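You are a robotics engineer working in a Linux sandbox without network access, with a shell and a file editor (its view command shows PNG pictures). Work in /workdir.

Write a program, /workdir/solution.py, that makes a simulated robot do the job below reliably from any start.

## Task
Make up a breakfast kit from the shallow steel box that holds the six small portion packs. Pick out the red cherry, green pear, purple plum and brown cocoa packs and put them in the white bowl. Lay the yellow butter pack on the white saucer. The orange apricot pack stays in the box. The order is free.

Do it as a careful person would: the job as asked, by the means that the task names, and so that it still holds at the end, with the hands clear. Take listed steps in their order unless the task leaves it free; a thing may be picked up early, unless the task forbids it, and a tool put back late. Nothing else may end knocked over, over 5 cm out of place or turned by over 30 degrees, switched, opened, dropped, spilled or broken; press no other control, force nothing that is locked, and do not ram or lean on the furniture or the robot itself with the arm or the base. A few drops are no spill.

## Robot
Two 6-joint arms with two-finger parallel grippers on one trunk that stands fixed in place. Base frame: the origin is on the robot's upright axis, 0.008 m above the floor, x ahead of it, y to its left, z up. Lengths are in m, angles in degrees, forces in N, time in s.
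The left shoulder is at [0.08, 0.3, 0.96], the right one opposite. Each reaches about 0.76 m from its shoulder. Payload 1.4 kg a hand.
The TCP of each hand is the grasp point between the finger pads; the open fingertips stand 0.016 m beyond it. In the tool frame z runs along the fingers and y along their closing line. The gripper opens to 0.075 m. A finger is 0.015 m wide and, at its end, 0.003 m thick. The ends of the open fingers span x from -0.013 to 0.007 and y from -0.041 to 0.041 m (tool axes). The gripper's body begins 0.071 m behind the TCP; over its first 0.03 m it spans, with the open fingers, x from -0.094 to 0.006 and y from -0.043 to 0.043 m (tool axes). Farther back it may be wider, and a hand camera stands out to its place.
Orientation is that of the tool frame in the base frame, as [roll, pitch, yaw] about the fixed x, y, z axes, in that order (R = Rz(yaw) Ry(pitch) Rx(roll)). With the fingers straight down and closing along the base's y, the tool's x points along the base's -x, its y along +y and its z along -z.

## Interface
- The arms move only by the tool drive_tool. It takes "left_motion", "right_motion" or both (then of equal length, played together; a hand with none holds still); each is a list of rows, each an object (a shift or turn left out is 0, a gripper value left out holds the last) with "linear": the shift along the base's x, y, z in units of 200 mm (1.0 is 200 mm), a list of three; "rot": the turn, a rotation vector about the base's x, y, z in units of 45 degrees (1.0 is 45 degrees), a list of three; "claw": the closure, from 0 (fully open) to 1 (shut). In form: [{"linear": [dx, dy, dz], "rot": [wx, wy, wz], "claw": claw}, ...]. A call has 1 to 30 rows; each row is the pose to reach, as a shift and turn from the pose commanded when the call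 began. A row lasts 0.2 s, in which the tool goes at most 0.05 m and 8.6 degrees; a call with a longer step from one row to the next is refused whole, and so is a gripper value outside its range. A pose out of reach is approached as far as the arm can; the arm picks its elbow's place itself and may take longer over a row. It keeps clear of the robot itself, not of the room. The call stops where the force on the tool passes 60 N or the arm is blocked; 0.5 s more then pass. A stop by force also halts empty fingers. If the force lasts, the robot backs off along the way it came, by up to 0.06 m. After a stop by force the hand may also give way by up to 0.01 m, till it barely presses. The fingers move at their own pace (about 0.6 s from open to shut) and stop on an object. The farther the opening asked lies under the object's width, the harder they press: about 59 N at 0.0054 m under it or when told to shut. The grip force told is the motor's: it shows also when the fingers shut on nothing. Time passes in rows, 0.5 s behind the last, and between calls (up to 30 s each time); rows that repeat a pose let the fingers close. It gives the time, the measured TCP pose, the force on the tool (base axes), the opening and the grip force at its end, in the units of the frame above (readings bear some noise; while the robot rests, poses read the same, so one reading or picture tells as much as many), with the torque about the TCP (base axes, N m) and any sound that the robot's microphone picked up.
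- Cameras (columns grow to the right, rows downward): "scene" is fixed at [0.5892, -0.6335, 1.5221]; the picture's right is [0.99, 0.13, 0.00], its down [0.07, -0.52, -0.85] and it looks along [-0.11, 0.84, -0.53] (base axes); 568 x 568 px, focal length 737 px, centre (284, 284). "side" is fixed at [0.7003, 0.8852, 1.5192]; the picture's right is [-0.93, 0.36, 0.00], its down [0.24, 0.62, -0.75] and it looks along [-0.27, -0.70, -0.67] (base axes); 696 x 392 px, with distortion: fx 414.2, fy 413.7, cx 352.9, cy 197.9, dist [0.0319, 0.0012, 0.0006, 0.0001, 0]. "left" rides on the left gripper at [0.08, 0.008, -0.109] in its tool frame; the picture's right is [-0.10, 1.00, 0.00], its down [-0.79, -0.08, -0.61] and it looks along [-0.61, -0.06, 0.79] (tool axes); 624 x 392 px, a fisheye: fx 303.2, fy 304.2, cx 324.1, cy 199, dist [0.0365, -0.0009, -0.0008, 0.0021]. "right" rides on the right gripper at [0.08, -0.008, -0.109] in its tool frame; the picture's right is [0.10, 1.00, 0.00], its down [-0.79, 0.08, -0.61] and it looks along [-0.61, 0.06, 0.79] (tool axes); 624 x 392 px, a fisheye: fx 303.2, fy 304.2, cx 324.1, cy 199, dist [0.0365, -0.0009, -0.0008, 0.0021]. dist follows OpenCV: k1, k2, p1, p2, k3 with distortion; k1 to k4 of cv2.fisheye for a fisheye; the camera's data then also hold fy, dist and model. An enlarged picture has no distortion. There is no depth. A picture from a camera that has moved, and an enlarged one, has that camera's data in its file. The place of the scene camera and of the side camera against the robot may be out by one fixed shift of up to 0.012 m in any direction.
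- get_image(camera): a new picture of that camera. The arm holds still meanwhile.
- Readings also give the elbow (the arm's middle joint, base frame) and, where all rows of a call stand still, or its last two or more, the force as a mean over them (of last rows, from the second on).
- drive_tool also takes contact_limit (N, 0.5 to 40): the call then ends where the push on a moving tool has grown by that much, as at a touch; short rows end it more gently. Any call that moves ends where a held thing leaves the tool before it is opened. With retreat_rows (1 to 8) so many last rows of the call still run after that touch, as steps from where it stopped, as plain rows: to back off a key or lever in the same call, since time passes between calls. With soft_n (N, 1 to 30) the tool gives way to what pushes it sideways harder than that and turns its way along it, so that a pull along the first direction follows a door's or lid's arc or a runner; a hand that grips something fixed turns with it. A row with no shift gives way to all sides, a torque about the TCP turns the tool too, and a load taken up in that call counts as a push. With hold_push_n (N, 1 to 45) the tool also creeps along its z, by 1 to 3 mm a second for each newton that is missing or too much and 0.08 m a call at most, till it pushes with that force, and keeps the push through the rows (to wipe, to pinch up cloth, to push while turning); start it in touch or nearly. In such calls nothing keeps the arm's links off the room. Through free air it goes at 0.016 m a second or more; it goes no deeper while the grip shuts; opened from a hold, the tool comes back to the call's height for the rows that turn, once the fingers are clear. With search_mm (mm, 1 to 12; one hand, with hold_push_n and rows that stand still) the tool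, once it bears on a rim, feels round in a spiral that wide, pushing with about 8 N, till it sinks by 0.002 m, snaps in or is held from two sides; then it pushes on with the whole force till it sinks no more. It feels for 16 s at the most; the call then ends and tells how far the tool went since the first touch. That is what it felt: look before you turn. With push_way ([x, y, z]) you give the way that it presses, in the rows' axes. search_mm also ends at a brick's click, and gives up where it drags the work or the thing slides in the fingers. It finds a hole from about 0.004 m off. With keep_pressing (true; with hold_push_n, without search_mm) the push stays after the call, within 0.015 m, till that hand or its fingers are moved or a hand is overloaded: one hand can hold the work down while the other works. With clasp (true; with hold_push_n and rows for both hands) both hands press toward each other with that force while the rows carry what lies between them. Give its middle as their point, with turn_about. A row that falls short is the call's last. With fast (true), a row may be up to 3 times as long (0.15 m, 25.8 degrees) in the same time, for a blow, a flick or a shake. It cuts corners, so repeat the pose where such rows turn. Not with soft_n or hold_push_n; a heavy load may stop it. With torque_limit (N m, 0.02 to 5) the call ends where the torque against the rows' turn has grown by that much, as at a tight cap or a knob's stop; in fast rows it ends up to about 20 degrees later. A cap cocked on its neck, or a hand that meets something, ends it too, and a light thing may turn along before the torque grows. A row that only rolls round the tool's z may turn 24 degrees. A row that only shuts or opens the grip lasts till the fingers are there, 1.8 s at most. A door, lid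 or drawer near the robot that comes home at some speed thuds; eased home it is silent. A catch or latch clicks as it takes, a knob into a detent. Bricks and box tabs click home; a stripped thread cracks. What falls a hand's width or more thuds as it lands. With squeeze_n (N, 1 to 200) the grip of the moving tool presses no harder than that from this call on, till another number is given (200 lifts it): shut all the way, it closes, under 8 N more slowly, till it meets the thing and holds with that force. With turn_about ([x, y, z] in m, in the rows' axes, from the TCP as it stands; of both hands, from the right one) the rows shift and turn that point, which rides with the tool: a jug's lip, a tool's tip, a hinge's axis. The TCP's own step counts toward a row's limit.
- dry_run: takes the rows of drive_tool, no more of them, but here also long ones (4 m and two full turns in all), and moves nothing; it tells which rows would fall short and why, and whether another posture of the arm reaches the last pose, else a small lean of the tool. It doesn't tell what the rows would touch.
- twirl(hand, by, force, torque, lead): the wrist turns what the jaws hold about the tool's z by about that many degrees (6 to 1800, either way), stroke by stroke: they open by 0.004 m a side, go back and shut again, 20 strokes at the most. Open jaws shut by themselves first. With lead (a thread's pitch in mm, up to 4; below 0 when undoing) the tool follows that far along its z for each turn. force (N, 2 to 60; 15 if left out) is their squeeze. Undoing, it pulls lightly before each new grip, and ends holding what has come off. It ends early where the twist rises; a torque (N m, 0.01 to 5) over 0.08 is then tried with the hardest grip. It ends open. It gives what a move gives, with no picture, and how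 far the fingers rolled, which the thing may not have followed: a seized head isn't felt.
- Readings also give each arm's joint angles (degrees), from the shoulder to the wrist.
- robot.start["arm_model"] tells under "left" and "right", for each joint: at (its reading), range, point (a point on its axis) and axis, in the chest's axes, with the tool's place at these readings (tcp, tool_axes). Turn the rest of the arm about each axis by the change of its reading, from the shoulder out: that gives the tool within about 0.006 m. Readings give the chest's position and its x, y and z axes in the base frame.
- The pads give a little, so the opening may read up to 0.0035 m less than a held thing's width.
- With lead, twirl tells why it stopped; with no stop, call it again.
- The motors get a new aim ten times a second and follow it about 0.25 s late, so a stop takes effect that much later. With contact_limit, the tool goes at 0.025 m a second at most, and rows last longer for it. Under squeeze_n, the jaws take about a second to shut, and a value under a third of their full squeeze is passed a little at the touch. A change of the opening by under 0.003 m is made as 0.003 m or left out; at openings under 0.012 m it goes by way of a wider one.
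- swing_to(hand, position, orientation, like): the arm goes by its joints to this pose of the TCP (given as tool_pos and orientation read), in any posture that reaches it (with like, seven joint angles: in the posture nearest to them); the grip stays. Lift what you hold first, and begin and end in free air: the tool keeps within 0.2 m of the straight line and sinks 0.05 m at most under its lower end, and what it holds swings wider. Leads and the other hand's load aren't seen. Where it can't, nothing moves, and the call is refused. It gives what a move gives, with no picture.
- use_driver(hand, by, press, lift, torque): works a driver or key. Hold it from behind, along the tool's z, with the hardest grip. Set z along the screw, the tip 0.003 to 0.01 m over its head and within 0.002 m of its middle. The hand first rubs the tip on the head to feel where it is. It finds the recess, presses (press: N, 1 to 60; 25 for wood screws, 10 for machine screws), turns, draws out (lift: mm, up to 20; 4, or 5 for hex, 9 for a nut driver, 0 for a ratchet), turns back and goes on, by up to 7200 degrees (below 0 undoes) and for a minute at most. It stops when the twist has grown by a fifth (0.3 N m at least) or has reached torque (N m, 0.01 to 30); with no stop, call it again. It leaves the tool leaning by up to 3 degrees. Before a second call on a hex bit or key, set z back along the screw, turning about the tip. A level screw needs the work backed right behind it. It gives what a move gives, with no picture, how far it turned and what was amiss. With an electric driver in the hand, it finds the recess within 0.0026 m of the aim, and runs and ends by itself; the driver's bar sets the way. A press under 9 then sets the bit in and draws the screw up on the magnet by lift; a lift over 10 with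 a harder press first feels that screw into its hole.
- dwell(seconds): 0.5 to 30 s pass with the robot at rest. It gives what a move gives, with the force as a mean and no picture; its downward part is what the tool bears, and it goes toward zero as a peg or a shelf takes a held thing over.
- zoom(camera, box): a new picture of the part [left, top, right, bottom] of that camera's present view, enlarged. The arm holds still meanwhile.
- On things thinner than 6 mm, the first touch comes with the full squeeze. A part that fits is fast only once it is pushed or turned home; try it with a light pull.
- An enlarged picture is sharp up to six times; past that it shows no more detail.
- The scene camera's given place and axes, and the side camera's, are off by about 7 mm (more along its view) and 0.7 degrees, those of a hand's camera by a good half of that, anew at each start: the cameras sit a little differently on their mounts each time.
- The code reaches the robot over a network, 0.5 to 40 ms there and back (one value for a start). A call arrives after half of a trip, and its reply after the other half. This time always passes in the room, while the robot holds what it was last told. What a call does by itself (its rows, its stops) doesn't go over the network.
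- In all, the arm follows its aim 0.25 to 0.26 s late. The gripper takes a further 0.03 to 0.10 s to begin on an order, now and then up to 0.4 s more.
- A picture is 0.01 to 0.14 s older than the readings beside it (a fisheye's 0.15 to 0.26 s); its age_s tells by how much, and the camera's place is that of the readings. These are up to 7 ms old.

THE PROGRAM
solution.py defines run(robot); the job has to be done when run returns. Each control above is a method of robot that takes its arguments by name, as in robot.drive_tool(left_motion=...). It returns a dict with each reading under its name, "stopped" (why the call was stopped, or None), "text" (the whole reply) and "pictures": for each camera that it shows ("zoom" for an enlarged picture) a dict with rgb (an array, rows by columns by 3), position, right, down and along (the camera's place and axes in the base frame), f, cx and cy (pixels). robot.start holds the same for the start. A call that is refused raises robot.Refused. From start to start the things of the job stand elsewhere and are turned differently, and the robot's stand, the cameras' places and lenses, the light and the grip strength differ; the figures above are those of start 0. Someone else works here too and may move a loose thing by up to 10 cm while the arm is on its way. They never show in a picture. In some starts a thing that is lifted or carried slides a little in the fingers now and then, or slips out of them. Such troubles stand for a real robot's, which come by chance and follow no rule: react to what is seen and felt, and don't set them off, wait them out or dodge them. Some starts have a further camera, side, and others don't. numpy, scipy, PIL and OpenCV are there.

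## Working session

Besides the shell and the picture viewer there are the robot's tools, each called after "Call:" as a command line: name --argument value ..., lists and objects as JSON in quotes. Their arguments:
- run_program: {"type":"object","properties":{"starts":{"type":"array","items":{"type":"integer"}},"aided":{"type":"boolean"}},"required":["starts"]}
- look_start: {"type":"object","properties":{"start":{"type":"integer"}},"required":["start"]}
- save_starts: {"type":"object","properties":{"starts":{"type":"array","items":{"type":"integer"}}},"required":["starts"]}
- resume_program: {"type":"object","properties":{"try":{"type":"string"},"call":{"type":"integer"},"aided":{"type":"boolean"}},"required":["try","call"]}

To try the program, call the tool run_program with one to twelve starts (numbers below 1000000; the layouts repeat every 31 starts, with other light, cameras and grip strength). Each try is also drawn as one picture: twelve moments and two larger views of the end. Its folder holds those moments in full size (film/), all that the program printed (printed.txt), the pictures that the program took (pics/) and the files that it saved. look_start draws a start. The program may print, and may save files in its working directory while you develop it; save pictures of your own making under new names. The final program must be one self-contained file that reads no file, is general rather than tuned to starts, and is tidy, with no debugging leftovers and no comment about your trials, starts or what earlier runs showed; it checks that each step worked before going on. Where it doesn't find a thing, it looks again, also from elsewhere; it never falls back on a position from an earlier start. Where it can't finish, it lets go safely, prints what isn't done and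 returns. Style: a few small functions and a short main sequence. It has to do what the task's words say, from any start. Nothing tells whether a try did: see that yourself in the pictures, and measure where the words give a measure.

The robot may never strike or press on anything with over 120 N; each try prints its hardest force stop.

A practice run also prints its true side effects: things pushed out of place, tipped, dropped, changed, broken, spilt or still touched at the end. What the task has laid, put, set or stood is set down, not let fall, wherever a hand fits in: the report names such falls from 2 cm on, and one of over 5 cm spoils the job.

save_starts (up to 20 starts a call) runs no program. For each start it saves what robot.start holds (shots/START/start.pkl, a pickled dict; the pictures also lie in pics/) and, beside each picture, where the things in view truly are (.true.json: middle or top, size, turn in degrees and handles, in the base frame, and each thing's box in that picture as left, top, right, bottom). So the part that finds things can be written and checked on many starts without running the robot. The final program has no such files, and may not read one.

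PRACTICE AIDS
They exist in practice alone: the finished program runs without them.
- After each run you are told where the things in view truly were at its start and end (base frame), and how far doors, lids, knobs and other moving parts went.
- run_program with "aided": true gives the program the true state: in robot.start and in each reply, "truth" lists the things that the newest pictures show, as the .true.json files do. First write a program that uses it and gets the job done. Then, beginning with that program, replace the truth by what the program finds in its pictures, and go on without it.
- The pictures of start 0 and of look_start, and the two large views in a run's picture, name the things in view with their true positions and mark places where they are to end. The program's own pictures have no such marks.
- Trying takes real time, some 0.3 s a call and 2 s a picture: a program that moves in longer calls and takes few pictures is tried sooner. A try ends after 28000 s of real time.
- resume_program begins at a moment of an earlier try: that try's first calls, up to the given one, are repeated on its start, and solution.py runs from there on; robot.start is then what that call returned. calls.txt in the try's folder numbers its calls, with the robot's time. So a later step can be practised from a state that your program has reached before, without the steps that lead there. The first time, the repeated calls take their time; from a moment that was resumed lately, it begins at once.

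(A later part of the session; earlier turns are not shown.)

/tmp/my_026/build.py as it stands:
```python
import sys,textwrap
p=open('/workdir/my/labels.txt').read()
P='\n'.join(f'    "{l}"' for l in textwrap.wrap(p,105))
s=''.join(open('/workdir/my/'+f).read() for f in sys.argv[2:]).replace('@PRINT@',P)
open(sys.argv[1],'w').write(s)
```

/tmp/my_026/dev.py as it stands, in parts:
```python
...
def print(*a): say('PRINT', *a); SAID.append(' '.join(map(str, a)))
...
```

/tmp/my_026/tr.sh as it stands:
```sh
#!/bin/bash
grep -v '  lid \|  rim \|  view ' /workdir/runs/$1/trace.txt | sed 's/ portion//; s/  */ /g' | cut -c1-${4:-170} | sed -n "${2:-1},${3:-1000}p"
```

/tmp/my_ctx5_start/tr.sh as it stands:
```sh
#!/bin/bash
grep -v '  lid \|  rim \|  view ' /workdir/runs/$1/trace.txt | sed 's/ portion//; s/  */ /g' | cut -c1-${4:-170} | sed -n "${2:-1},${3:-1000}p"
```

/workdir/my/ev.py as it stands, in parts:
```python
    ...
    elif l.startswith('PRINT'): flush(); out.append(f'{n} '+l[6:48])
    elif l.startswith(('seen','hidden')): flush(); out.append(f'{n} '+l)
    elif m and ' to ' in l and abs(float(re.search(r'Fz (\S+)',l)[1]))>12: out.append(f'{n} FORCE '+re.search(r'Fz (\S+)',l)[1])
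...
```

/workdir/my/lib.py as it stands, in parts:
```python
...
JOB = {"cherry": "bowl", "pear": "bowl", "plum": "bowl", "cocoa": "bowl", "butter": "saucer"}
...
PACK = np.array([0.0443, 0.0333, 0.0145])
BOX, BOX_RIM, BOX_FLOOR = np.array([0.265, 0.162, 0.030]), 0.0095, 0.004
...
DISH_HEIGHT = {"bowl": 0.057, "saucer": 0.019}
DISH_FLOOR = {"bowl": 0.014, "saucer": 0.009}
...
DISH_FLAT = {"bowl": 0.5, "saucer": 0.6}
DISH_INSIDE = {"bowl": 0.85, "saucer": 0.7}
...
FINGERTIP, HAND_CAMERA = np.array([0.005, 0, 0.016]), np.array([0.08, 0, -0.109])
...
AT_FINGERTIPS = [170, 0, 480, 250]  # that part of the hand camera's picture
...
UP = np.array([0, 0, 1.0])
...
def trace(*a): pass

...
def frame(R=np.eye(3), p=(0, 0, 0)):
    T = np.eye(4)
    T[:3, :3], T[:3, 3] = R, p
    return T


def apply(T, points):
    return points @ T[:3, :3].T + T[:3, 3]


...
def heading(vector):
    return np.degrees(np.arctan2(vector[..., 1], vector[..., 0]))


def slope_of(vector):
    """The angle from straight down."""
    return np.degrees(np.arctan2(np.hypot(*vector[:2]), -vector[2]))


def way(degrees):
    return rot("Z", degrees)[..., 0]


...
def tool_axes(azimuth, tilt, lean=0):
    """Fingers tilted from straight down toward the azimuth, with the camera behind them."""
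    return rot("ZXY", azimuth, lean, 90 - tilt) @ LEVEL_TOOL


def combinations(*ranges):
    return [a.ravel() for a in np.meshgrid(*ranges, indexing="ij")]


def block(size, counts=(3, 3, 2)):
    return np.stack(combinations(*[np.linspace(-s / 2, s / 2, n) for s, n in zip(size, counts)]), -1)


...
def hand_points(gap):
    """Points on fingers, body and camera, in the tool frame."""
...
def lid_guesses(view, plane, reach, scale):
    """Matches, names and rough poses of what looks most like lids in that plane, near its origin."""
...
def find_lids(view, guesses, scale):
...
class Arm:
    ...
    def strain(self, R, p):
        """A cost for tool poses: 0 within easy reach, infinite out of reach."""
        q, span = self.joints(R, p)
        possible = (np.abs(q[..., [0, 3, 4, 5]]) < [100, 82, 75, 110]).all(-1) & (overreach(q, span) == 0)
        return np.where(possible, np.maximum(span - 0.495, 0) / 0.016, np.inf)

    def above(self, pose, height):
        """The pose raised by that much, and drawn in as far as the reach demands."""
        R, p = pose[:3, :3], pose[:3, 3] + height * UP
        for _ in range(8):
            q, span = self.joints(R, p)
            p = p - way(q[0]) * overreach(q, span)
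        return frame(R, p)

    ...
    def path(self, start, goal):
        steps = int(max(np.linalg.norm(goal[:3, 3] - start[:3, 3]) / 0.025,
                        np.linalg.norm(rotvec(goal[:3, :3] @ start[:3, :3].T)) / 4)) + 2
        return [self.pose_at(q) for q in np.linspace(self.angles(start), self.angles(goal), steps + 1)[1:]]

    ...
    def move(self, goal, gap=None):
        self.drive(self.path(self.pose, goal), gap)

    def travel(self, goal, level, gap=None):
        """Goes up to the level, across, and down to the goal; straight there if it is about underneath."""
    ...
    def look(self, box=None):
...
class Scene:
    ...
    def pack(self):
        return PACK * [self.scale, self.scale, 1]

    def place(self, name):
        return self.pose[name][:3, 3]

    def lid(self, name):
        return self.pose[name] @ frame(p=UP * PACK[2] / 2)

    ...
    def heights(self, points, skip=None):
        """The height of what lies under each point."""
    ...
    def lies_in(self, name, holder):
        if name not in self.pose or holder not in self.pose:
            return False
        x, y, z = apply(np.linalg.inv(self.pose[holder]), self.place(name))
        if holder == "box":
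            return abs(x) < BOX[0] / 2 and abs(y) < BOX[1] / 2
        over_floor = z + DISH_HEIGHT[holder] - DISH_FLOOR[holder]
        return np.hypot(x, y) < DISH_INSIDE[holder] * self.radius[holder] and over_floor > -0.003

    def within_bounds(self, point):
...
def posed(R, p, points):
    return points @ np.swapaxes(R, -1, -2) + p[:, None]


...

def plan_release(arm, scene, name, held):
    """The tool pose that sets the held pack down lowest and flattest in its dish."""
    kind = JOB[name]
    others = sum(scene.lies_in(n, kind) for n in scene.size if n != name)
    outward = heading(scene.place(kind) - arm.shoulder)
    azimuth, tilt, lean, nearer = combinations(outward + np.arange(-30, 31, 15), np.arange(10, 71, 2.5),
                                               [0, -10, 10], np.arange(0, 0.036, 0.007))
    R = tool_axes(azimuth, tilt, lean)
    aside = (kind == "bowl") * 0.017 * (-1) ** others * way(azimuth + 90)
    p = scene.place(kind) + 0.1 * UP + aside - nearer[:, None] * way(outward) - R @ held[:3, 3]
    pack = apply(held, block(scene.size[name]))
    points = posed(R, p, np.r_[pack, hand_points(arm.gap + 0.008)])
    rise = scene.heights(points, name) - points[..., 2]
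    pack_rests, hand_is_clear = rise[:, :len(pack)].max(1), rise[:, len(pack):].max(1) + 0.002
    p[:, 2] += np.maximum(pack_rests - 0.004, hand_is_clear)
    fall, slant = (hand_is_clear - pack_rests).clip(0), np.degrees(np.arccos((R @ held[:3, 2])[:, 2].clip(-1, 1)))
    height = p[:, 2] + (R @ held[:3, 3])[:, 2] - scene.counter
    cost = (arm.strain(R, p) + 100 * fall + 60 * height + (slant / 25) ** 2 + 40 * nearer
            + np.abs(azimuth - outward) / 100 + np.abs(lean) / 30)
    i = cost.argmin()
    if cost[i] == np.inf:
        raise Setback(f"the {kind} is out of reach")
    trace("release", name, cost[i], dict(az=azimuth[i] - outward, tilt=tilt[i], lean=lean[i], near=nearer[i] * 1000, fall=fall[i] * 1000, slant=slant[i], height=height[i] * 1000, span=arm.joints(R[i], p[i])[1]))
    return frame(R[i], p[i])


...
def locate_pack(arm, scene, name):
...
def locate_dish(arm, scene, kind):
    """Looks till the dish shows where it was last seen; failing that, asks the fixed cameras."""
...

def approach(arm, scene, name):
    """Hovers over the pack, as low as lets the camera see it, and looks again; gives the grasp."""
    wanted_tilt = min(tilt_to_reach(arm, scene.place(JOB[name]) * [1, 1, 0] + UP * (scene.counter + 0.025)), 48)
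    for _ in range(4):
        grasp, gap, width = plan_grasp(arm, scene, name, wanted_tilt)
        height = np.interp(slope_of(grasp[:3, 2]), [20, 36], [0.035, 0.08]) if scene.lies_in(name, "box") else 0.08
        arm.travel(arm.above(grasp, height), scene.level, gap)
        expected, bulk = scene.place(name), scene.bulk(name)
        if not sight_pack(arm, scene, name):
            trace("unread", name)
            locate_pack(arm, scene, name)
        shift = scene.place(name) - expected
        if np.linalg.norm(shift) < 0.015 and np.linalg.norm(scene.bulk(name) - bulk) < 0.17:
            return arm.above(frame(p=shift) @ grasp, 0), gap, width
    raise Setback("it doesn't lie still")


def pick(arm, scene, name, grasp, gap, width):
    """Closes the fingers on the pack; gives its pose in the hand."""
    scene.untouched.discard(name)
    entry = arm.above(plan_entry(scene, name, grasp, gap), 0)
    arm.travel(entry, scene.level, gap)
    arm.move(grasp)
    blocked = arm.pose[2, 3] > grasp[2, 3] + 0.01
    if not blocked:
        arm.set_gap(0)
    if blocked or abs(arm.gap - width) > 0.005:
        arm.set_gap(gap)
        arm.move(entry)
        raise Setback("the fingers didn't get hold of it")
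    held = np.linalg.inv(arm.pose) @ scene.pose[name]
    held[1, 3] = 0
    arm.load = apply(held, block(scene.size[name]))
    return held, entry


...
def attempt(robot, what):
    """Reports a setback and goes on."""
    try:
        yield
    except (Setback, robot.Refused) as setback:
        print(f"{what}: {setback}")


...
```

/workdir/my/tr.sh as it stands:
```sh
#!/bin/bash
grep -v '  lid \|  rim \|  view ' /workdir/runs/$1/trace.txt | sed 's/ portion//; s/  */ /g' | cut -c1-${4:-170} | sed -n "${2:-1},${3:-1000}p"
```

Call:
run_program --starts '[106,108,109,110]' --aided true

```text
start 106: the program ran to its end; ended at 200 s after 119 calls; force stops 0; side effects: none; picture: runs/027_start106/film.png
truly, at the start (base frame, m): cherry portion middle [0.573, 0.474, 0.876], turned -178.0 degrees; cereal bowl middle [0.588, 0.634, 0.894], turned -11.0 degrees; pear portion middle [0.576, 0.394, 0.876], turned -178.0 degrees; plum portion middle [0.579, 0.314, 0.876], turned -178.0 degrees; cocoa portion middle [0.651, 0.397, 0.876], turned -178.0 degrees; butter portion middle [0.648, 0.487, 0.876], turned -178.0 degrees; saucer middle [0.718, 0.166, 0.875], turned 9.0 degrees; probe thermometer switch middle [0.561, -0.272, 0.874], turned to -0.0 degrees (shut 0.0, open 44.0); probe thermometer middle [0.584, -0.163, 0.876], turned -88.0 degrees; blending pot middle [0.673, -0.433, 0.92], turned -178.0 degrees; salad counter top drawer middle [0.692, -0.162, 0.682], slid to 0.0 (shut 0.0, open 0.46); egg middle [0.561, 0.822, 0.888], turned -174.0 degrees; ice maker switch middle [0.726, -0.021, 0.945], turned to -0.0 degrees (shut 0.0, open 44.0)
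truly, at the end (base frame, m): cherry portion middle [0.578, 0.648, 0.886], turned -141.0 degrees; cereal bowl middle [0.587, 0.634, 0.894], turned -11.0 degrees; pear portion middle [0.599, 0.62, 0.886], turned -139.0 degrees; plum portion middle [0.569, 0.646, 0.901], turned -153.0 degrees; cocoa portion middle [0.596, 0.613, 0.901], turned -171.0 degrees; butter portion middle [0.727, 0.164, 0.882], turned 168.0 degrees; saucer middle [0.718, 0.166, 0.875], turned 9.0 degrees; probe thermometer switch middle [0.561, -0.272, 0.874], turned to -0.0 degrees (shut 0.0, open 44.0); probe thermometer middle [0.584, -0.163, 0.876], turned -88.0 degrees; blending pot middle [0.673, -0.433, 0.92], turned -178.0 degrees; salad counter top drawer middle [0.692, -0.162, 0.682], slid to 0.0 (shut 0.0, open 0.46); egg middle [0.561, 0.822, 0.888], turned -174.0 degrees; ice maker switch middle [0.726, -0.021, 0.945], turned to -0.0 degrees (shut 0.0, open 44.0)
truly, parts that move: probe thermometer switch turns from 0 (shut) to 44 (open) degrees: -0 at the start, -0 to -0 on the way, -0 at the end; salad counter top drawer slides from 0 (shut) to 460 (open) mm: 0 at the start, 0 to 0 on the way, 0 at the end; ice maker switch turns from 0 (shut) to 44 (open) degrees: -0 at the start, -0 to -0 on the way, -0 at the end; plate warmer door turns from 0 (shut) to 100 (open) degrees: 0 at the start, 0 to 0 on the way, 0 at the end; plate warmer dial turns from 0 (shut) to 180 (open) degrees: 0 at the start, 0 to 0 on the way, 0 at the end; ice maker lid turns from 0 (shut) to 100 (open) degrees: -0 at the start, -0 to -0 on the way, -0 at the end
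 1 ['done']

start 108: the program ran to its end; ended at 207 s after 125 calls; force stops 0; side effects: none; picture: runs/027_start108/film.png
truly, at the start (base frame, m): cherry portion middle [0.546, 0.332, 0.862], turned -180.0 degrees; cereal bowl middle [0.519, 0.496, 0.88], turned -69.0 degrees; pear portion middle [0.546, 0.252, 0.862], turned -180.0 degrees; plum portion middle [0.547, 0.172, 0.862], turned -180.0 degrees; cocoa portion middle [0.621, 0.252, 0.862], turned -180.0 degrees; butter portion middle [0.621, 0.342, 0.862], turned -180.0 degrees; saucer middle [0.653, 0.005, 0.86], turned -179.0 degrees; probe thermometer middle [0.538, -0.306, 0.862], turned -90.0 degrees; ice maker switch middle [0.684, -0.168, 0.931], turned to -0.0 degrees (shut 0.0, open 44.0); salad counter top drawer middle [0.646, -0.308, 0.668], slid to 0.0 (shut 0.0, open 0.46); egg middle [0.544, 0.679, 0.874], turned -175.0 degrees; blending pot middle [0.619, -0.578, 0.906], turned -180.0 degrees; egg middle [0.544, 0.754, 0.874], turned -175.0 degrees; egg pan middle [0.582, 0.74, 0.876], turned -90.0 degrees; egg middle [0.544, 0.83, 0.874], turned -175.0 degrees; egg middle [0.605, 0.669, 0.875], turned 180.0 degrees
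truly, at the end (base frame, m): cherry portion middle [0.51, 0.512, 0.872], turned -155.0 degrees; cereal bowl middle [0.518, 0.497, 0.88], turned -69.0 degrees; pear portion middle [0.522, 0.48, 0.872], turned -156.0 degrees; plum portion middle [0.507, 0.516, 0.886], turned -151.0 degrees; cocoa portion middle [0.532, 0.481, 0.886], turned -135.0 degrees; butter portion middle [0.653, 0.001, 0.866], turned 154.0 degrees; saucer middle [0.653, 0.005, 0.86], turned -179.0 degrees; probe thermometer middle [0.538, -0.306, 0.862], turned -90.0 degrees; probe thermometer switch middle [0.512, -0.414, 0.859], turned to -0.0 degrees (shut 0.0, open 44.0); ice maker switch middle [0.684, -0.168, 0.931], turned to -0.0 degrees (shut 0.0, open 44.0); salad counter top drawer middle [0.646, -0.308, 0.668], slid to 0.0 (shut 0.0, open 0.46); egg middle [0.544, 0.679, 0.874], turned -175.0 degrees; blending pot middle [0.619, -0.578, 0.906], turned -180.0 degrees; egg middle [0.544, 0.754, 0.874], turned -175.0 degrees; egg pan middle [0.582, 0.74, 0.876], turned -90.0 degrees; egg middle [0.605, 0.669, 0.875], turned 180.0 degrees
truly, parts that move: ice maker switch turns from 0 (shut) to 44 (open) degrees: -0 at the start, -0 to -0 on the way, -0 at the end; salad counter top drawer slides from 0 (shut) to 460 (open) mm: 0 at the start, 0 to 0 on the way, 0 at the end; plate warmer door turns from 0 (shut) to 100 (open) degrees: 0 at the start, 0 to 0 on the way, 0 at the end; plate warmer dial turns from 0 (shut) to 180 (open) degrees: 0 at the start, 0 to 0 on the way, 0 at the end; ice maker lid turns from 0 (shut) to 100 (open) degrees: -0 at the start, -0 to -0 on the way, -0 at the end; probe thermometer switch turns from 0 (shut) to 44 (open) degrees: -0 at the start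, -0 to -0 on the way, -0 at the end
 1 ['done']

start 109: the program ran to its end; ended at 205 s after 124 calls; force stops 0; side effects: none; picture: runs/027_start109/film.png
truly, at the start (base frame, m): cherry portion middle [0.557, 0.336, 0.869], turned -176.0 degrees; cereal bowl middle [0.612, 0.5, 0.887], turned 82.0 degrees; pear portion middle [0.562, 0.257, 0.869], turned -176.0 degrees; plum portion middle [0.567, 0.177, 0.869], turned -176.0 degrees; cocoa portion middle [0.637, 0.262, 0.869], turned -176.0 degrees; butter portion middle [0.631, 0.351, 0.869], turned -176.0 degrees; saucer middle [0.681, 0.024, 0.868], turned -83.0 degrees; probe thermometer middle [0.587, -0.3, 0.869], turned -86.0 degrees; egg middle [0.534, 0.684, 0.881], turned -172.0 degrees; egg middle [0.529, 0.758, 0.881], turned -171.0 degrees; ice maker switch middle [0.725, -0.153, 0.938], turned to -0.0 degrees (shut 0.0, open 44.0); salad counter top drawer middle [0.696, -0.296, 0.675], slid to 0.0 (shut 0.0, open 0.46); egg pan middle [0.567, 0.746, 0.883], turned -86.0 degrees; egg middle [0.524, 0.833, 0.881], turned -172.0 degrees; egg middle [0.595, 0.677, 0.882], turned -177.0 degrees; blending pot middle [0.685, -0.567, 0.913], turned -176.0 degrees
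truly, at the end (base frame, m): cherry portion middle [0.603, 0.516, 0.879], turned -157.0 degrees; cereal bowl middle [0.612, 0.501, 0.887], turned 82.0 degrees; pear portion middle [0.62, 0.485, 0.879], turned -154.0 degrees; plum portion middle [0.603, 0.524, 0.893], turned -159.0 degrees; cocoa portion middle [0.605, 0.484, 0.893], turned -145.0 degrees; butter portion middle [0.683, 0.016, 0.874], turned 156.0 degrees; saucer middle [0.681, 0.024, 0.868], turned -83.0 degrees; probe thermometer switch middle [0.569, -0.409, 0.866], turned to -0.0 degrees (shut 0.0, open 44.0); probe thermometer middle [0.587, -0.3, 0.869], turned -86.0 degrees; egg middle [0.534, 0.684, 0.881], turned -172.0 degrees; ice maker switch middle [0.725, -0.153, 0.938], turned to -0.0 degrees (shut 0.0, open 44.0); salad counter top drawer middle [0.696, -0.296, 0.675], slid to 0.0 (shut 0.0, open 0.46); egg middle [0.529, 0.758, 0.881], turned -171.0 degrees; blending pot middle [0.685, -0.567, 0.913], turned -176.0 degrees; egg pan middle [0.567, 0.746, 0.883], turned -86.0 degrees; egg middle [0.595, 0.677, 0.882], turned -177.0 degrees
truly, parts that move: ice maker switch turns from 0 (shut) to 44 (open) degrees: -0 at the start, -0 to -0 on the way, -0 at the end; salad counter top drawer slides from 0 (shut) to 460 (open) mm: 0 at the start, 0 to 0 on the way, 0 at the end; plate warmer dial turns from 0 (shut) to 180 (open) degrees: 0 at the start, 0 to 0 on the way, 0 at the end; plate warmer door turns from 0 (shut) to 100 (open) degrees: 0 at the start, 0 to 0 on the way, 0 at the end; egg boiler switch turns from 0 (shut) to 44 (open) degrees: -0 at the start, -0 to -0 on the way, -0 at the end; ice maker lid turns from 0 (shut) to 100 (open) degrees: -0 at the start, -0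 to -0 on the way, -0 at the end; probe thermometer switch turns from 0 (shut) to 44 (open) degrees: -0 at the start, -0 to -0 on the way, -0 at the end
 1 ['done']

start 110: the program ran to its end; ended at 308 s after 183 calls; force stops 0; side effects: none; picture: runs/027_start110/film.png
truly, at the start (base frame, m): cherry portion middle [0.592, 0.314, 0.88], turned 179.0 degrees; cereal bowl middle [0.566, 0.479, 0.898], turned -62.0 degrees; pear portion middle [0.591, 0.234, 0.88], turned 179.0 degrees; plum portion middle [0.589, 0.154, 0.88], turned 179.0 degrees; cocoa portion middle [0.666, 0.233, 0.88], turned 179.0 degrees; butter portion middle [0.668, 0.323, 0.88], turned 179.0 degrees; saucer middle [0.56, -0.004, 0.878], turned 1.0 degrees; probe thermometer middle [0.567, -0.323, 0.879], turned -91.0 degrees; fruit pan middle [0.631, 0.233, 0.883], turned -91.0 degrees; apricot portion middle [0.664, 0.143, 0.88], turned 179.0 degrees; salad counter top drawer middle [0.676, -0.328, 0.686], slid to 0.0 (shut 0.0, open 0.46); ice maker switch middle [0.717, -0.188, 0.949], turned to -0.0 degrees (shut 0.0, open 44.0); blending pot middle [0.642, -0.597, 0.924], turned 179.0 degrees; plate warmer door middle [0.502, 0.239, 0.506], turned to 0.0 degrees (shut 0.0, open 100.0); egg middle [0.6, 0.662, 0.891], turned -177.0 degrees; egg middle [0.661, 0.65, 0.892], turned 178.0 degrees
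truly, at the end (base frame, m): cherry portion middle [0.56, 0.496, 0.89], turned -157.0 degrees; cereal bowl middle [0.566, 0.479, 0.898], turned -62.0 degrees; pear portion middle [0.568, 0.463, 0.89], turned -157.0 degrees; plum portion middle [0.561, 0.499, 0.904], turned -160.0 degrees; cocoa portion middle [0.579, 0.46, 0.904], turned -137.0 degrees; butter portion middle [0.675, 0.334, 0.88], turned 179.0 degrees; saucer middle [0.56, -0.004, 0.878], turned 1.0 degrees; probe thermometer middle [0.567, -0.323, 0.879], turned -91.0 degrees; fruit pan middle [0.631, 0.233, 0.883], turned -91.0 degrees; apricot portion middle [0.664, 0.143, 0.88], turned 179.0 degrees; salad counter top drawer middle [0.676, -0.328, 0.686], slid to 0.0 (shut 0.0, open 0.46); ice maker switch middle [0.717, -0.188, 0.949], turned to -0.0 degrees (shut 0.0, open 44.0); blending pot middle [0.642, -0.597, 0.924], turned 179.0 degrees; egg middle [0.6, 0.662, 0.891], turned -177.0 degrees; egg middle [0.661, 0.65, 0.892], turned 178.0 degrees
truly, parts that move: salad counter top drawer slides from 0 (shut) to 460 (open) mm: 0 at the start, 0 to 0 on the way, 0 at the end; ice maker switch turns from 0 (shut) to 44 (open) degrees: -0 at the start, -0 to -0 on the way, -0 at the end; plate warmer door turns from 0 (shut) to 100 (open) degrees: 0 at the start, 0 to 0 on the way, 0 at the end; plate warmer dial turns from 0 (shut) to 180 (open) degrees: 0 at the start, 0 to 0 on the way, 0 at the end
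butter: the fingers didn't get hold of it; butter: the fingers can't get at it 9 ["not done: the butter pack isn't known to be in the saucer"]
```

```bash
cd /workdir && for s in 106 108 109 110; do echo == $s; python3 my/ev.py 027_start$s 90 999; done; sh my/tr.sh 027_start110 | grep -v 'mount' | awk '/grasp butter/{f=1} f' | head -32 | cut -c1-160; for s in 106 108 109; do sh my/tr.sh 027_start$s | tail -22 | grep 'packs\|dish\|outline'; done
```

```text
== 106
98 G butter e[ 4 -1 -2] box[ 0 -1 -2] 2.8 az0.7 w33.2 tilt42.5 l5 r11 askew0
   T butter 727 164 882 y168 t0
119 done
== 108
   T cocoa 532 481 886 y-135 t0
104 G butter e[4 0 0] box[1 0 0] 2.8 az-1.7 w32.6 tilt42.5 l5 r11 askew2.7e-06
   T butter 653 1 866 y154 t0
125 done
== 109
   T cocoa 605 484 893 y-145 t0 | plum 603 523 893 y-158 t0
103 G butter e[6 2 3] box[5 2 2] 2.8 az3.0 w32.7 tilt42.5 l5 r11 askew6.8e-06
   T butter 683 16 874 y156 t0
124 done
== 110
   T cocoa 579 460 904 y-137 t0
118 G butter e[4 3 6] box[5 3 7] 2.5 az-0.1 w32.2 tilt35 l5 r11 askew8.1e-06
   T butter 672 323 880 y179 t0
125 butter: MISS
132 G butter e[9 1 7] box[3 1 6] 2.6 hit0.1 az-0.5 w32.2 tilt37.5 l5 r11 askew0.5
   T butter 675 334 880 y179 t0
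139 butter: MISS
146 butter: the fingers can't get at it
152 butter: the fingers can't get at it
160 butter: the fingers can't get at it
166 butter: the fingers can't get at it
172 butter: the fingers can't get at it
178 butter: the fingers can't get at it
183 not done: the butter pack isn't known to b
 grasp butter 2.51 hit=0 az=-0.175 w=32.2 sw=0 lean=0 tilt=35 back=0 sh=1 l=5 r=11 askew=8.14e-06 span=0.494
#119 to [0.648 0.322 0.976] tilt 35 err [1.3 0.4 2.1] Fz -3.6 gap 0.0573 
#120 to [0.649 0.323 0.972] tilt 35 err [-0.4 0.6 -2.7] Fz -1.8 gap 0.0483 
 follow ['butter'] -0.673 [ 1.581 -5.962 2.417]
 #121 packs skew [ 3.1 3.6 -0.1] but [ 7 -3 8] box [ 7 -3 9]
 entry 0 0 0 0
#122 to [0.665 0.317 0.92 ] tilt 35 err [-2.2 -0.9 -7.3] Fz 1.5 gap 0.0483 
 TRUE butter [0.672, 0.323, 0.88] 179 0 was [0.668, 0.323, 0.88]
#123 to [0.665 0.317 0.898] tilt 35 err [ 1.4 0.9 14.6] Fz 3.7 gap 0.0483 
#124 to [0.665 0.317 0.9 ] tilt 35.5 err [ 0.9 1.1 12. ] Fz 2.6 gap 0.0483 
#125 to [0.665 0.317 0.92 ] tilt 35 err [-1.4 -1. 0.9] Fz -1.7 gap 0.0483 
PRINT butter: the fingers didn't get hold of it
#126 to [0.648 0.315 0.978] tilt 34.7 err [-0.7 -5.8 6.8] Fz -1.3 gap 0.0483 
#127 to [0.562 0.239 1.027] tilt 27.7 err [-1.9 1.5 -1. ] Fz 3.2 gap 0.075 
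 follow ['apricot'] 0.248 [-3.413 3.929 -2.611]
 #128 packs skew [ 4. 2.2 -0. ] apr [5 1 6] but [3 1 5] box [3 1 6]
#129 to [0.521 0.007 0.982] tilt 27.2 err [ 0.7 -1. 0.2] Fz -2 gap 0.075 
 outline saucer 0.856 [ 0.011 2.343 -7.136]
 #130 dish sau [-4 -9 5] [ 0.011 2.343 -7.136] 44.8
#131 to [0.616 0.323 0.987] tilt 30.9 err [-0.8 3.5 -3.1] Fz 0.5 gap 0.075 
 #132 packs skew [ 4. 2.2 -0. ] but [9 1 7] box [3 1 6]
 grasp butter 2.67 hit=0.121 az=-0.535 w=32.2 sw=0 lean=0 tilt=37.5 back=0 sh=1 l=5 r=11 askew=0.56 span=0.495
#133 to [0.655 0.321 0.976] tilt 37.5 err [ 3.2 -1.7 -1.6] Fz -1.7 gap 0.0485 
 #134 packs skew [ 4. 2.2 -0. ] but [ 9 -6 16] box [3 1 6]
 entry 0 0 0 0
#135 to [0.671 0.315 0.927] tilt 37.5 err [-2.4 -0.2 -8.8] Fz 1.7 gap 0.0485 
#136 to [0.671 0.315 0.905] tilt 37.5 err [1.6 0.3 7.9] Fz 2 gap 0.0485 
#137 to [0.671 0.315 0.906] tilt 37.8 err [0.5 1.1 8.1] Fz 2.4 gap 0 
 TRUE butter [0.675, 0.334, 0.88] 179 0 was [0.675, 0.322, 0.88]
#138 to [0.671 0.315 0.908] tilt 38.1 err [0.3 0.3 6.5] Fz 1.7 gap 0.0488 
#139 to [0.671 0.315 0.927] tilt 37.5 err [-0.5 1. -0.9] Fz -2 gap 0.0488 
PRINT butter: the fingers didn't get hold of it
 outline saucer 0.873 [ 4.017 2.168 -1.951]
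 #108 dish sau [10 -5 -1] [ 4.017 2.168 -1.951] 70.8
 outline saucer 0.847 [-5.657 -1.305 0.238]
 #115 dish sau [ 4 -6 -1] [-5.657 -1.305 0.238] 54
 #116 packs skew [-2.8 0.2 0. ] but [ 5 -8 -2] apr [ 5 -6 -2] box [ 5 -4 -2]
 #118 packs skew [-1.9 -0.4 -0. ] apr [ 1 -2 0] box [ 2 0 -1]
 outline saucer 0.868 [-1.164 3.811 -3.842]
 #114 dish sau [ 4 -8 3] [-1.164 3.811 -3.842] 67.1
 outline saucer 0.873 [-1.768 -5.547 -4.354]
 #121 dish sau [ 2 -14 3] [-1.768 -5.547 -4.354] 52.5
 #122 packs skew [-0.5 1.3 0. ] but [ 6 -8 3] apr [ 7 -6 8] box [ 8 -4 8]
 #124 packs skew [-1.4 1.3 -0. ] apr [ 0 -3 1] box [ 2 -2 0]
 outline saucer 0.874 [-0.05 1.633 -0.171]
 #113 dish sau [ 1 -9 4] [-0.05 1.633 -0.171] 68.9
 outline saucer 0.889 [ 0.852 -1.468 -3.345]
 #120 dish sau [ 1 -11 4] [ 0.852 -1.468 -3.345] 55
 #121 packs skew [1.2 1.9 0. ] but [ 6 -6 7] apr [ 6 -4 8] box [ 6 -2 8]
 #123 packs skew [ 0.8 2.1 -0. ] apr [ 4 -1 3] box [4 1 3]
```

```bash
cd /workdir && cat my/t40.py; python3 my/t40.py 024 025 027 | cut -c1-200; sh my/tr.sh 027_start110 | grep 'packs\|mount' | cut -c1-100 | head -24
```

```text
import re,glob,pickle,sys,numpy as np
sys.path.insert(0,'my'); from lib import rot
np.set_printoptions(precision=1,suppress=True,linewidth=200)
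rows=[]
for run in sorted(sum([glob.glob(f'runs/{a}_*') for a in sys.argv[1:]],[])):
    try: RAW=pickle.load(open(run+'/raw.pkl','rb'))
    except: continue
    hand=[k for k in RAW[5][1] if 'motion' in k][0].split('_')[0]
    ns=[r[0] for r in RAW]; Q=np.array([r[2][hand+'_joint angles'] for r in RAW])
    def at(n): return np.searchsorted(ns,n,'right')-1
    L=[re.sub(' +',' ',l.strip()) for l in open(run+'/trace.txt')]; looks=[]; name=None; true={}
    LOG=pickle.load(open(run+'/log.pkl','rb'))
    for t in LOG[0]['truth'].values():
        if 'centre' in t: true[t['name'].split()[0]]=np.array(t['centre'])
    prev=1
    for l in L:
        if ' packs ' in l: looks.append((int(re.match(r'#(\d+)',l)[1]),{m[0]:np.array(m[1].split(),float) for m in re.findall(r'(\w\w\w) \[(.*?)\]',l)}))
        elif l.startswith('grasp'): name=l.split()[1]
        elif l.startswith('TRUE'):
            m=re.match(r'TRUE (\w+).*? \[(.*?)\]',l); true[m[1]]=np.array(m[2].split(','),float)
        elif ' to ' in l and l[0]=='#' and name:
            n=int(re.match(r'#(\d+)',l)[1]); g=float(re.search(r'gap (\S+)',l)[1])
            if 0.029<g<0.036 and prev>0.038 and name[:3] in looks[-1][1] and name[:3] in looks[-2][1]:
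                r=RAW[at(n)][2]; y=rot('xyz',*r[hand+'_orientation'])[:,1]; y=y*np.sign(y[1])*[1,1,0]
                e=(np.array(r[hand+'_tool_pos'])-true[name])@y*1000
                (n1,a),(n2,b)=looks[-2:]
                rows.append(dict(run=run[5:],name=name,e1=a[name[:3]]@y,e2=b[name[:3]]@y,e3=e,Q=Q[:at(n)+1],i1=at(n1),i2=at(n2),sk=b['kew']-a['kew']))
            prev=g
pickle.dump(rows,open('/tmp/rows.pkl','wb'))
import itertools
for run,g in itertools.groupby(rows,lambda r:r['run']):
    print(run[3:].replace('_start',''),' | '.join('%s %3.0f %3.0f %3.0f'%(r['name'][:2],r['e1'],r['e2'],r['e3']) for r in g))
d=np.array([[r['e3']-r['e2'],r['e3']-r['e1'],r['e3']-(r['e1']+r['e2'])/2] for r in rows]); print(len(d),d.mean(0),d.std(0),np.percentile(abs(d),[50,90,100],axis=0))
26 ch   1   2   2 | pe   1   4   5 | pl   0   3   3 | co   1   3   4 | bu   4   5   4
3 ch  -1  -3  -5 | pe  -2  -2  -2 | pl   0  -2   0 | co   0  -1   1 | bu   2  -1  -0
30 ch   1  -2 461 | pe  -1  -0 524 | pl  -1   2 586 | co  -0  -1 570 | bu   4  -0 502
12 ch   2   4   3 | pe   2   4   3 | pl  -0   3   2 | co   1   1   2 | bu   4   4   5
24 ch   2   4   2 | pe  -0   3   2 | pl  -2  -2  -1 | co  -0   3   1 | bu   5   4   3
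26 ch   1   4   3 | pe   0   2   4 | pl   1   1   2 | co   1   4   4 | bu   3   2   1
3 ch  -2  -2  -3 | pe  -1  -2  -3 | pl  -1  -1  -2 | co  -1  -2  -2 | bu   1   0   0
30 ch   2  -0   1 | pe   1   1   1 | pl   0  -0   1 | co   2  -0   1
47 ch  -0   0  -1 | pe  -1  -1  -2 | pl  -3  -5  -4 | co  -2  -1  -2 | bu   2   1   0
51 ch  -4  -2  -4 | pe -11  -7  -6 | pl -14 -10  -9 | co -16 -19  -8 | bu -10 -12  -6
106 ch  -3  -1  -0 | pe  -3  -0   1 | pl  -3  -2  -2 | co  -4  -2  -2 | bu  -1  -3  -2
108 pl  -3  -3  -3 | co  -3  -3  -4 | bu   0  -1  -1
109 ch   1  -0   1 | pe  -3  -2  -2 | pl  -4  -4  -4 | co  -3  -3  -3 | bu   2   3   3
110 ch   1  -2  -2 | pe  -1  -0   1 | pl  -3  -3  -4 | co  -2  -6   0
66 [40.5 40.7 40.6] [140.5 140.2 140.3] [[  1.    1.3   0.9]
 [  6.2   4.9   4.7]
 [584.4 587.4 585.9]]
 mount 0.99 [-5.295 -4.045 4.462]
 #7 packs skew [3.8 2. 0. ] coc [ 4 -1 4] apr [ 5 -1 5] plu [ 5 -1 5] pea [ 4 -2 4] but [4 0 3] che 
 #13 packs skew [ 3.1 3. -0. ] che [4 1 4] pea [4 1 4] but [5 2 3] box [5 2 4]
 #16 packs skew [ 3.1 3. -0. ] pea [5 3 4] but [4 4 3] box [6 4 4]
 #16 packs skew [ 3.1 3. -0. ] box [6 4 4]
 #19 packs skew [ 3.1 2.3 -0. ] che [3 1 1] pea [3 1 2] but [4 2 0] box [4 2 2]
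 #22 packs skew [ 3.3 2.5 -0. ] che [ 7 -2 6] pea [ 7 -2 7] box [ 7 -1 7]
 #37 packs skew [ 3.3 2.5 -0. ] che [7 8 6] box [ 7 -1 7]
 #41 packs skew [ 3.5 2.2 -0. ] pea [ 3 -1 4] coc [4 1 4] but [3 1 3] plu [4 0 6] box [3 1 5]
 #44 packs skew [ 3.5 2. -0. ] pea [4 0 4] plu [6 1 5] coc [6 2 3] box [4 2 5]
 #59 packs skew [ 3.5 2. -0. ] pea [ 7 11 7] che [ 6 11 7] box [4 2 5]
 #63 packs skew [4.1 1.5 0. ] apr [ 4 -2 4] plu [ 3 -3 4] coc [ 1 -2 4] box [ 1 -2 5]
 #66 packs skew [ 4.1 2.1 -0. ] plu [ 3 -3 5] apr [ 3 -2 4] box [ 1 -2 5]
 #81 packs skew [ 4.1 2.1 -0. ] plu [6 9 9] pea [ 9 10 6] box [ 1 -2 5]
 #85 packs skew [ 3.7 2.5 -0. ] coc [ 4 -2 6] but [ 4 -2 5] apr [ 4 -2 7] box [ 3 -2 7]
 #88 packs skew [ 3.7 2.8 -0. ] coc [ 6 -6 9] but [ 7 -6 8] apr [ 6 -6 10] box [ 6 -5 10]
 #114 packs skew [ 3.7 2.8 -0. ] plu [ 3 10 8] coc [ 5 11 6] box [ 6 -5 10]
 #118 packs skew [ 3.1 3.1 -0.1] but [4 3 6] box [5 3 7]
 #121 packs skew [ 3.1 3.6 -0.1] but [ 7 -3 8] box [ 7 -3 9]
 #128 packs skew [ 4. 2.2 -0. ] apr [5 1 6] but [3 1 5] box [3 1 6]
 #132 packs skew [ 4. 2.2 -0. ] but [9 1 7] box [3 1 6]
 #134 packs skew [ 4. 2.2 -0. ] but [ 9 -6 16] box [3 1 6]
 #142 packs skew [ 4. 2.3 -0. ] apr [5 1 5] but [4 2 5] box [4 1 6]
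 #146 packs skew [ 4. 2.3 -0. ] but [8 5 6] box [4 1 6]
```

```bash
cd /workdir && cat > my/sheet.py <<'E'
import sys,glob,cv2,numpy as np
T=[]
for arg in sys.argv[1:]:
    d,ns=arg.split(':')
    F=sorted(glob.glob(f'runs/{d}/pics/*.png')); a,b=map(int,ns.split('-'))
    for f in F:
        n=int(f.split('/')[-1][:3])
        if a<=n<=b:
            im=cv2.imread(f)
            if 'zoom' not in f: im=im[:250,170:480]
            im=cv2.rotate(cv2.resize(im,(260,210),interpolation=cv2.INTER_AREA),cv2.ROTATE_180); cv2.putText(im,f'{d[9:]} {n}',(2,14),0,0.5,(0,255,255),1); T.append(im)
while len(T)%6: T.append(0*T[0])
cv2.imwrite('my/a.png',np.vstack([np.hstack(T[i:i+6]) for i in range(0,len(T),6)]))
E
python3 my/sheet.py 026_start106:118-159
```

```text
(no output)
```

View /workdir/my/a.png

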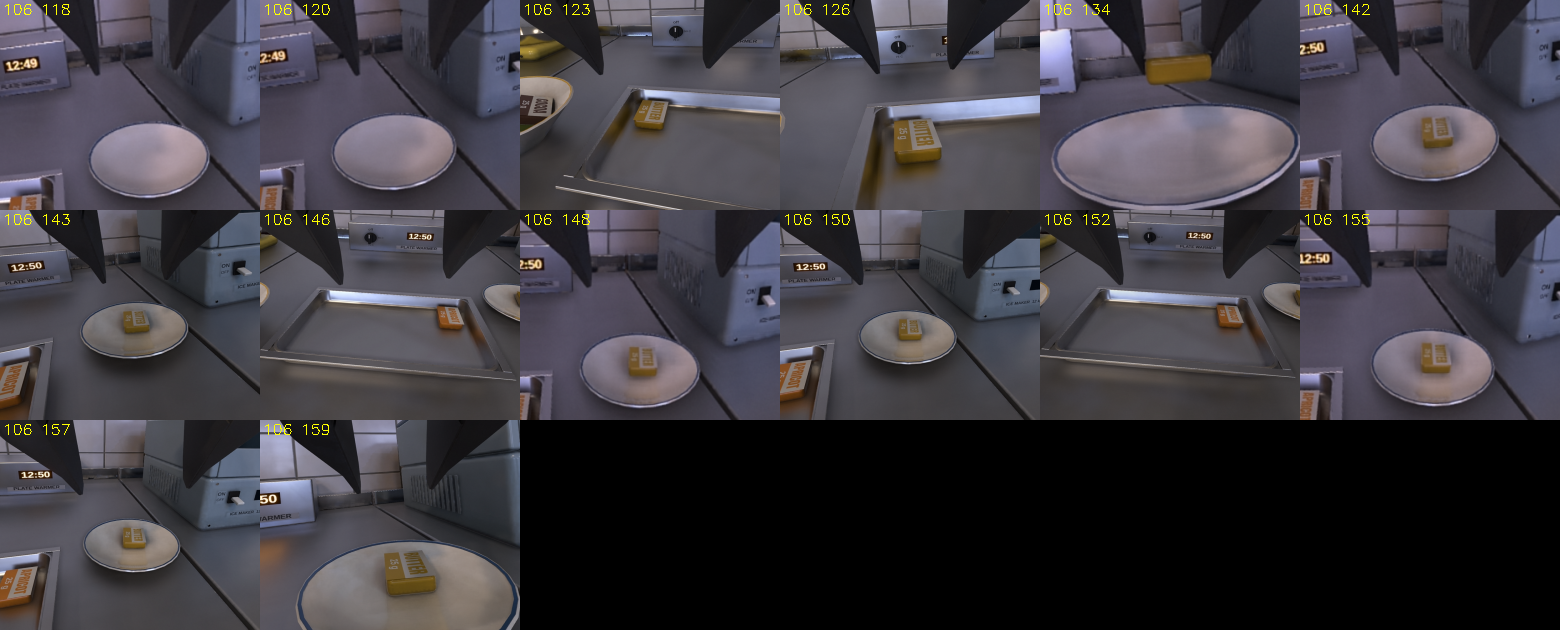

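```bash
cd /workdir && cat > my/sub.py <<'E'
def sub(f,pairs):
    s=open(f).read()
    for a,b in pairs:
        assert s.count(a)==1,(f,a)
        s=s.replace(a,b)
    open(f,'w').write(s)
E
python3 - <<'E'
import sys; sys.path.insert(0,'my'); from sub import sub
sub('my/job.py',[
('''        over_floor = z + DISH_HEIGHT[holder] - DISH_FLOOR[holder]
        return np.hypot(x, y) < DISH_INSIDE[holder] * self.radius[holder] and over_floor > -0.003
''','''        maybe_under_it = z + DISH_HEIGHT[holder] < DISH_FLOOR[holder] - 0.003
        return np.hypot(x, y) < (DISH_FLAT if maybe_under_it else DISH_INSIDE)[holder] * self.radius[holder]

    def cramped(self, name):
        """Whether the pack lies flat in the box with little room for a finger at its side."""
        beside = apply(self.pose[name], block(self.size[name] * [0, 1.9, 0], (1, 2, 1)))
        flat = self.size[name][2] == PACK[2]
        return flat and self.lies_in(name, "box") and (self.heights(beside, name) > beside[:, 2]).any()
'''),
('''def plan_release(''','''def plan_touch(arm, scene, name, gap):
    """The tool pose that rests the fingertips on the middle of the pack."""
    top = scene.place(name) + UP * scene.size[name][2] / 2
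    swing, tilt = combinations([0, -15, 15, -30, 30], np.arange(10, 56, 2.5))
    R = tool_axes(heading(top - arm.shoulder) + swing, tilt)
    p = top - R @ FINGERTIP
    points = posed(R, p, hand_points(gap))
    hit = (scene.heights(points, name) - points[..., 2]).max(1).clip(0)
    best = (arm.strain(R, p) + tilt / 30 + 300 * hit).argmin()
    trace("touch", name, swing[best], tilt[best], hit[best])
    return frame(R[best], p[best])


def plan_release('''),
('''def approach(''','''def slide_free(arm, scene, name):
    """Slides the pack away from the box's walls, with the fingertips resting lightly on it."""
    box, gap, roomy = scene.pose["box"], 0.013, BOX[:2] / 2 - 0.06
    seat = apply(np.linalg.inv(box), scene.place(name))[:2]
    touch = arm.above(plan_touch(arm, scene, name, gap), -0.008)
    slid = frame(p=box[:3, :2] @ (seat.clip(-roomy, roomy) - seat)) @ touch
    scene.untouched.discard(name)
    arm.travel(arm.above(touch, 0.03), scene.level, gap)
    for pose in (touch, arm.above(slid, 0), arm.above(slid, 0.03)):
        arm.move(pose)


def approach('''),
('''def pick(arm''','''def line_up(arm, scene, name):
    """The shift along the closing line that a last look, from just over the pack, calls for."""
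    view, across = arm.look(AT_FINGERTIPS), way(heading(arm.pose[:3, 1]))
    lids = find_lids(view, lid_guesses(view, scene.lid(name), 0.04, scene.scale), scene.scale)
    offset = lids[name][:3, 3] - scene.lid(name)[:3, 3] if name in lids else np.zeros(3)
    trace("lineup", name, list(lids), offset * 1000, offset @ across * 1000, slope_of(scene.lid(name)[:3, 3] - view.eye))
    return frame(p=0 * across * (offset @ across))


def pick(arm'''),
('''    arm.travel(entry, scene.level, gap)
    arm.move(grasp)
''','''    arm.travel(entry, scene.level, gap)
    line_up(arm, scene, name)
    arm.move(grasp)
'''),
('''    for _ in range(4):
        with attempt(arm.robot, name):
            locate_dish(arm, scene, JOB[name])
            locate_pack(arm, scene, name)
''','''    for setbacks in range(4):
        with attempt(arm.robot, name):
            locate_dish(arm, scene, JOB[name])
            locate_pack(arm, scene, name)
            if setbacks and scene.cramped(name):
                slide_free(arm, scene, name)
                locate_pack(arm, scene, name)
'''),
])
E
cat > my/corner.py <<'E'

# ---- practice only: slides the corner packs into their corners first, to test the way out
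_serve = serve
def serve(arm, scene, name):
    if name in ('butter', 'plum') and name in scene.untouched:
        locate_pack(arm, scene, name)
        box = scene.pose['box']; seat = apply(np.linalg.inv(box), scene.place(name))[:2]
        touch = arm.above(plan_touch(arm, scene, name, 0.013), -0.008)
        slid = frame(p=box[:3, :2] @ (np.sign(seat) * (BOX[:2] / 2 - [0.024, 0.034]) - seat)) @ touch
        scene.untouched.discard(name); print('INJ corner', name)
        arm.travel(arm.above(touch, 0.03), scene.level, 0.013)
        for pose in (touch, arm.above(slid, 0), arm.above(slid, 0.03)): arm.move(pose)
    _serve(arm, scene, name)
E
python3 my/build.py my/lib.py core.py arm.py job.py && python3 my/build.py solution.py core.py arm.py job.py dev.py corner.py && python3 -c "import solution"; sed -i "s/elif l.startswith(('seen','hidden'))/elif l.startswith(('seen','hidden','touch','lineup'))/" my/ev.py
```

```text
(no output)
```

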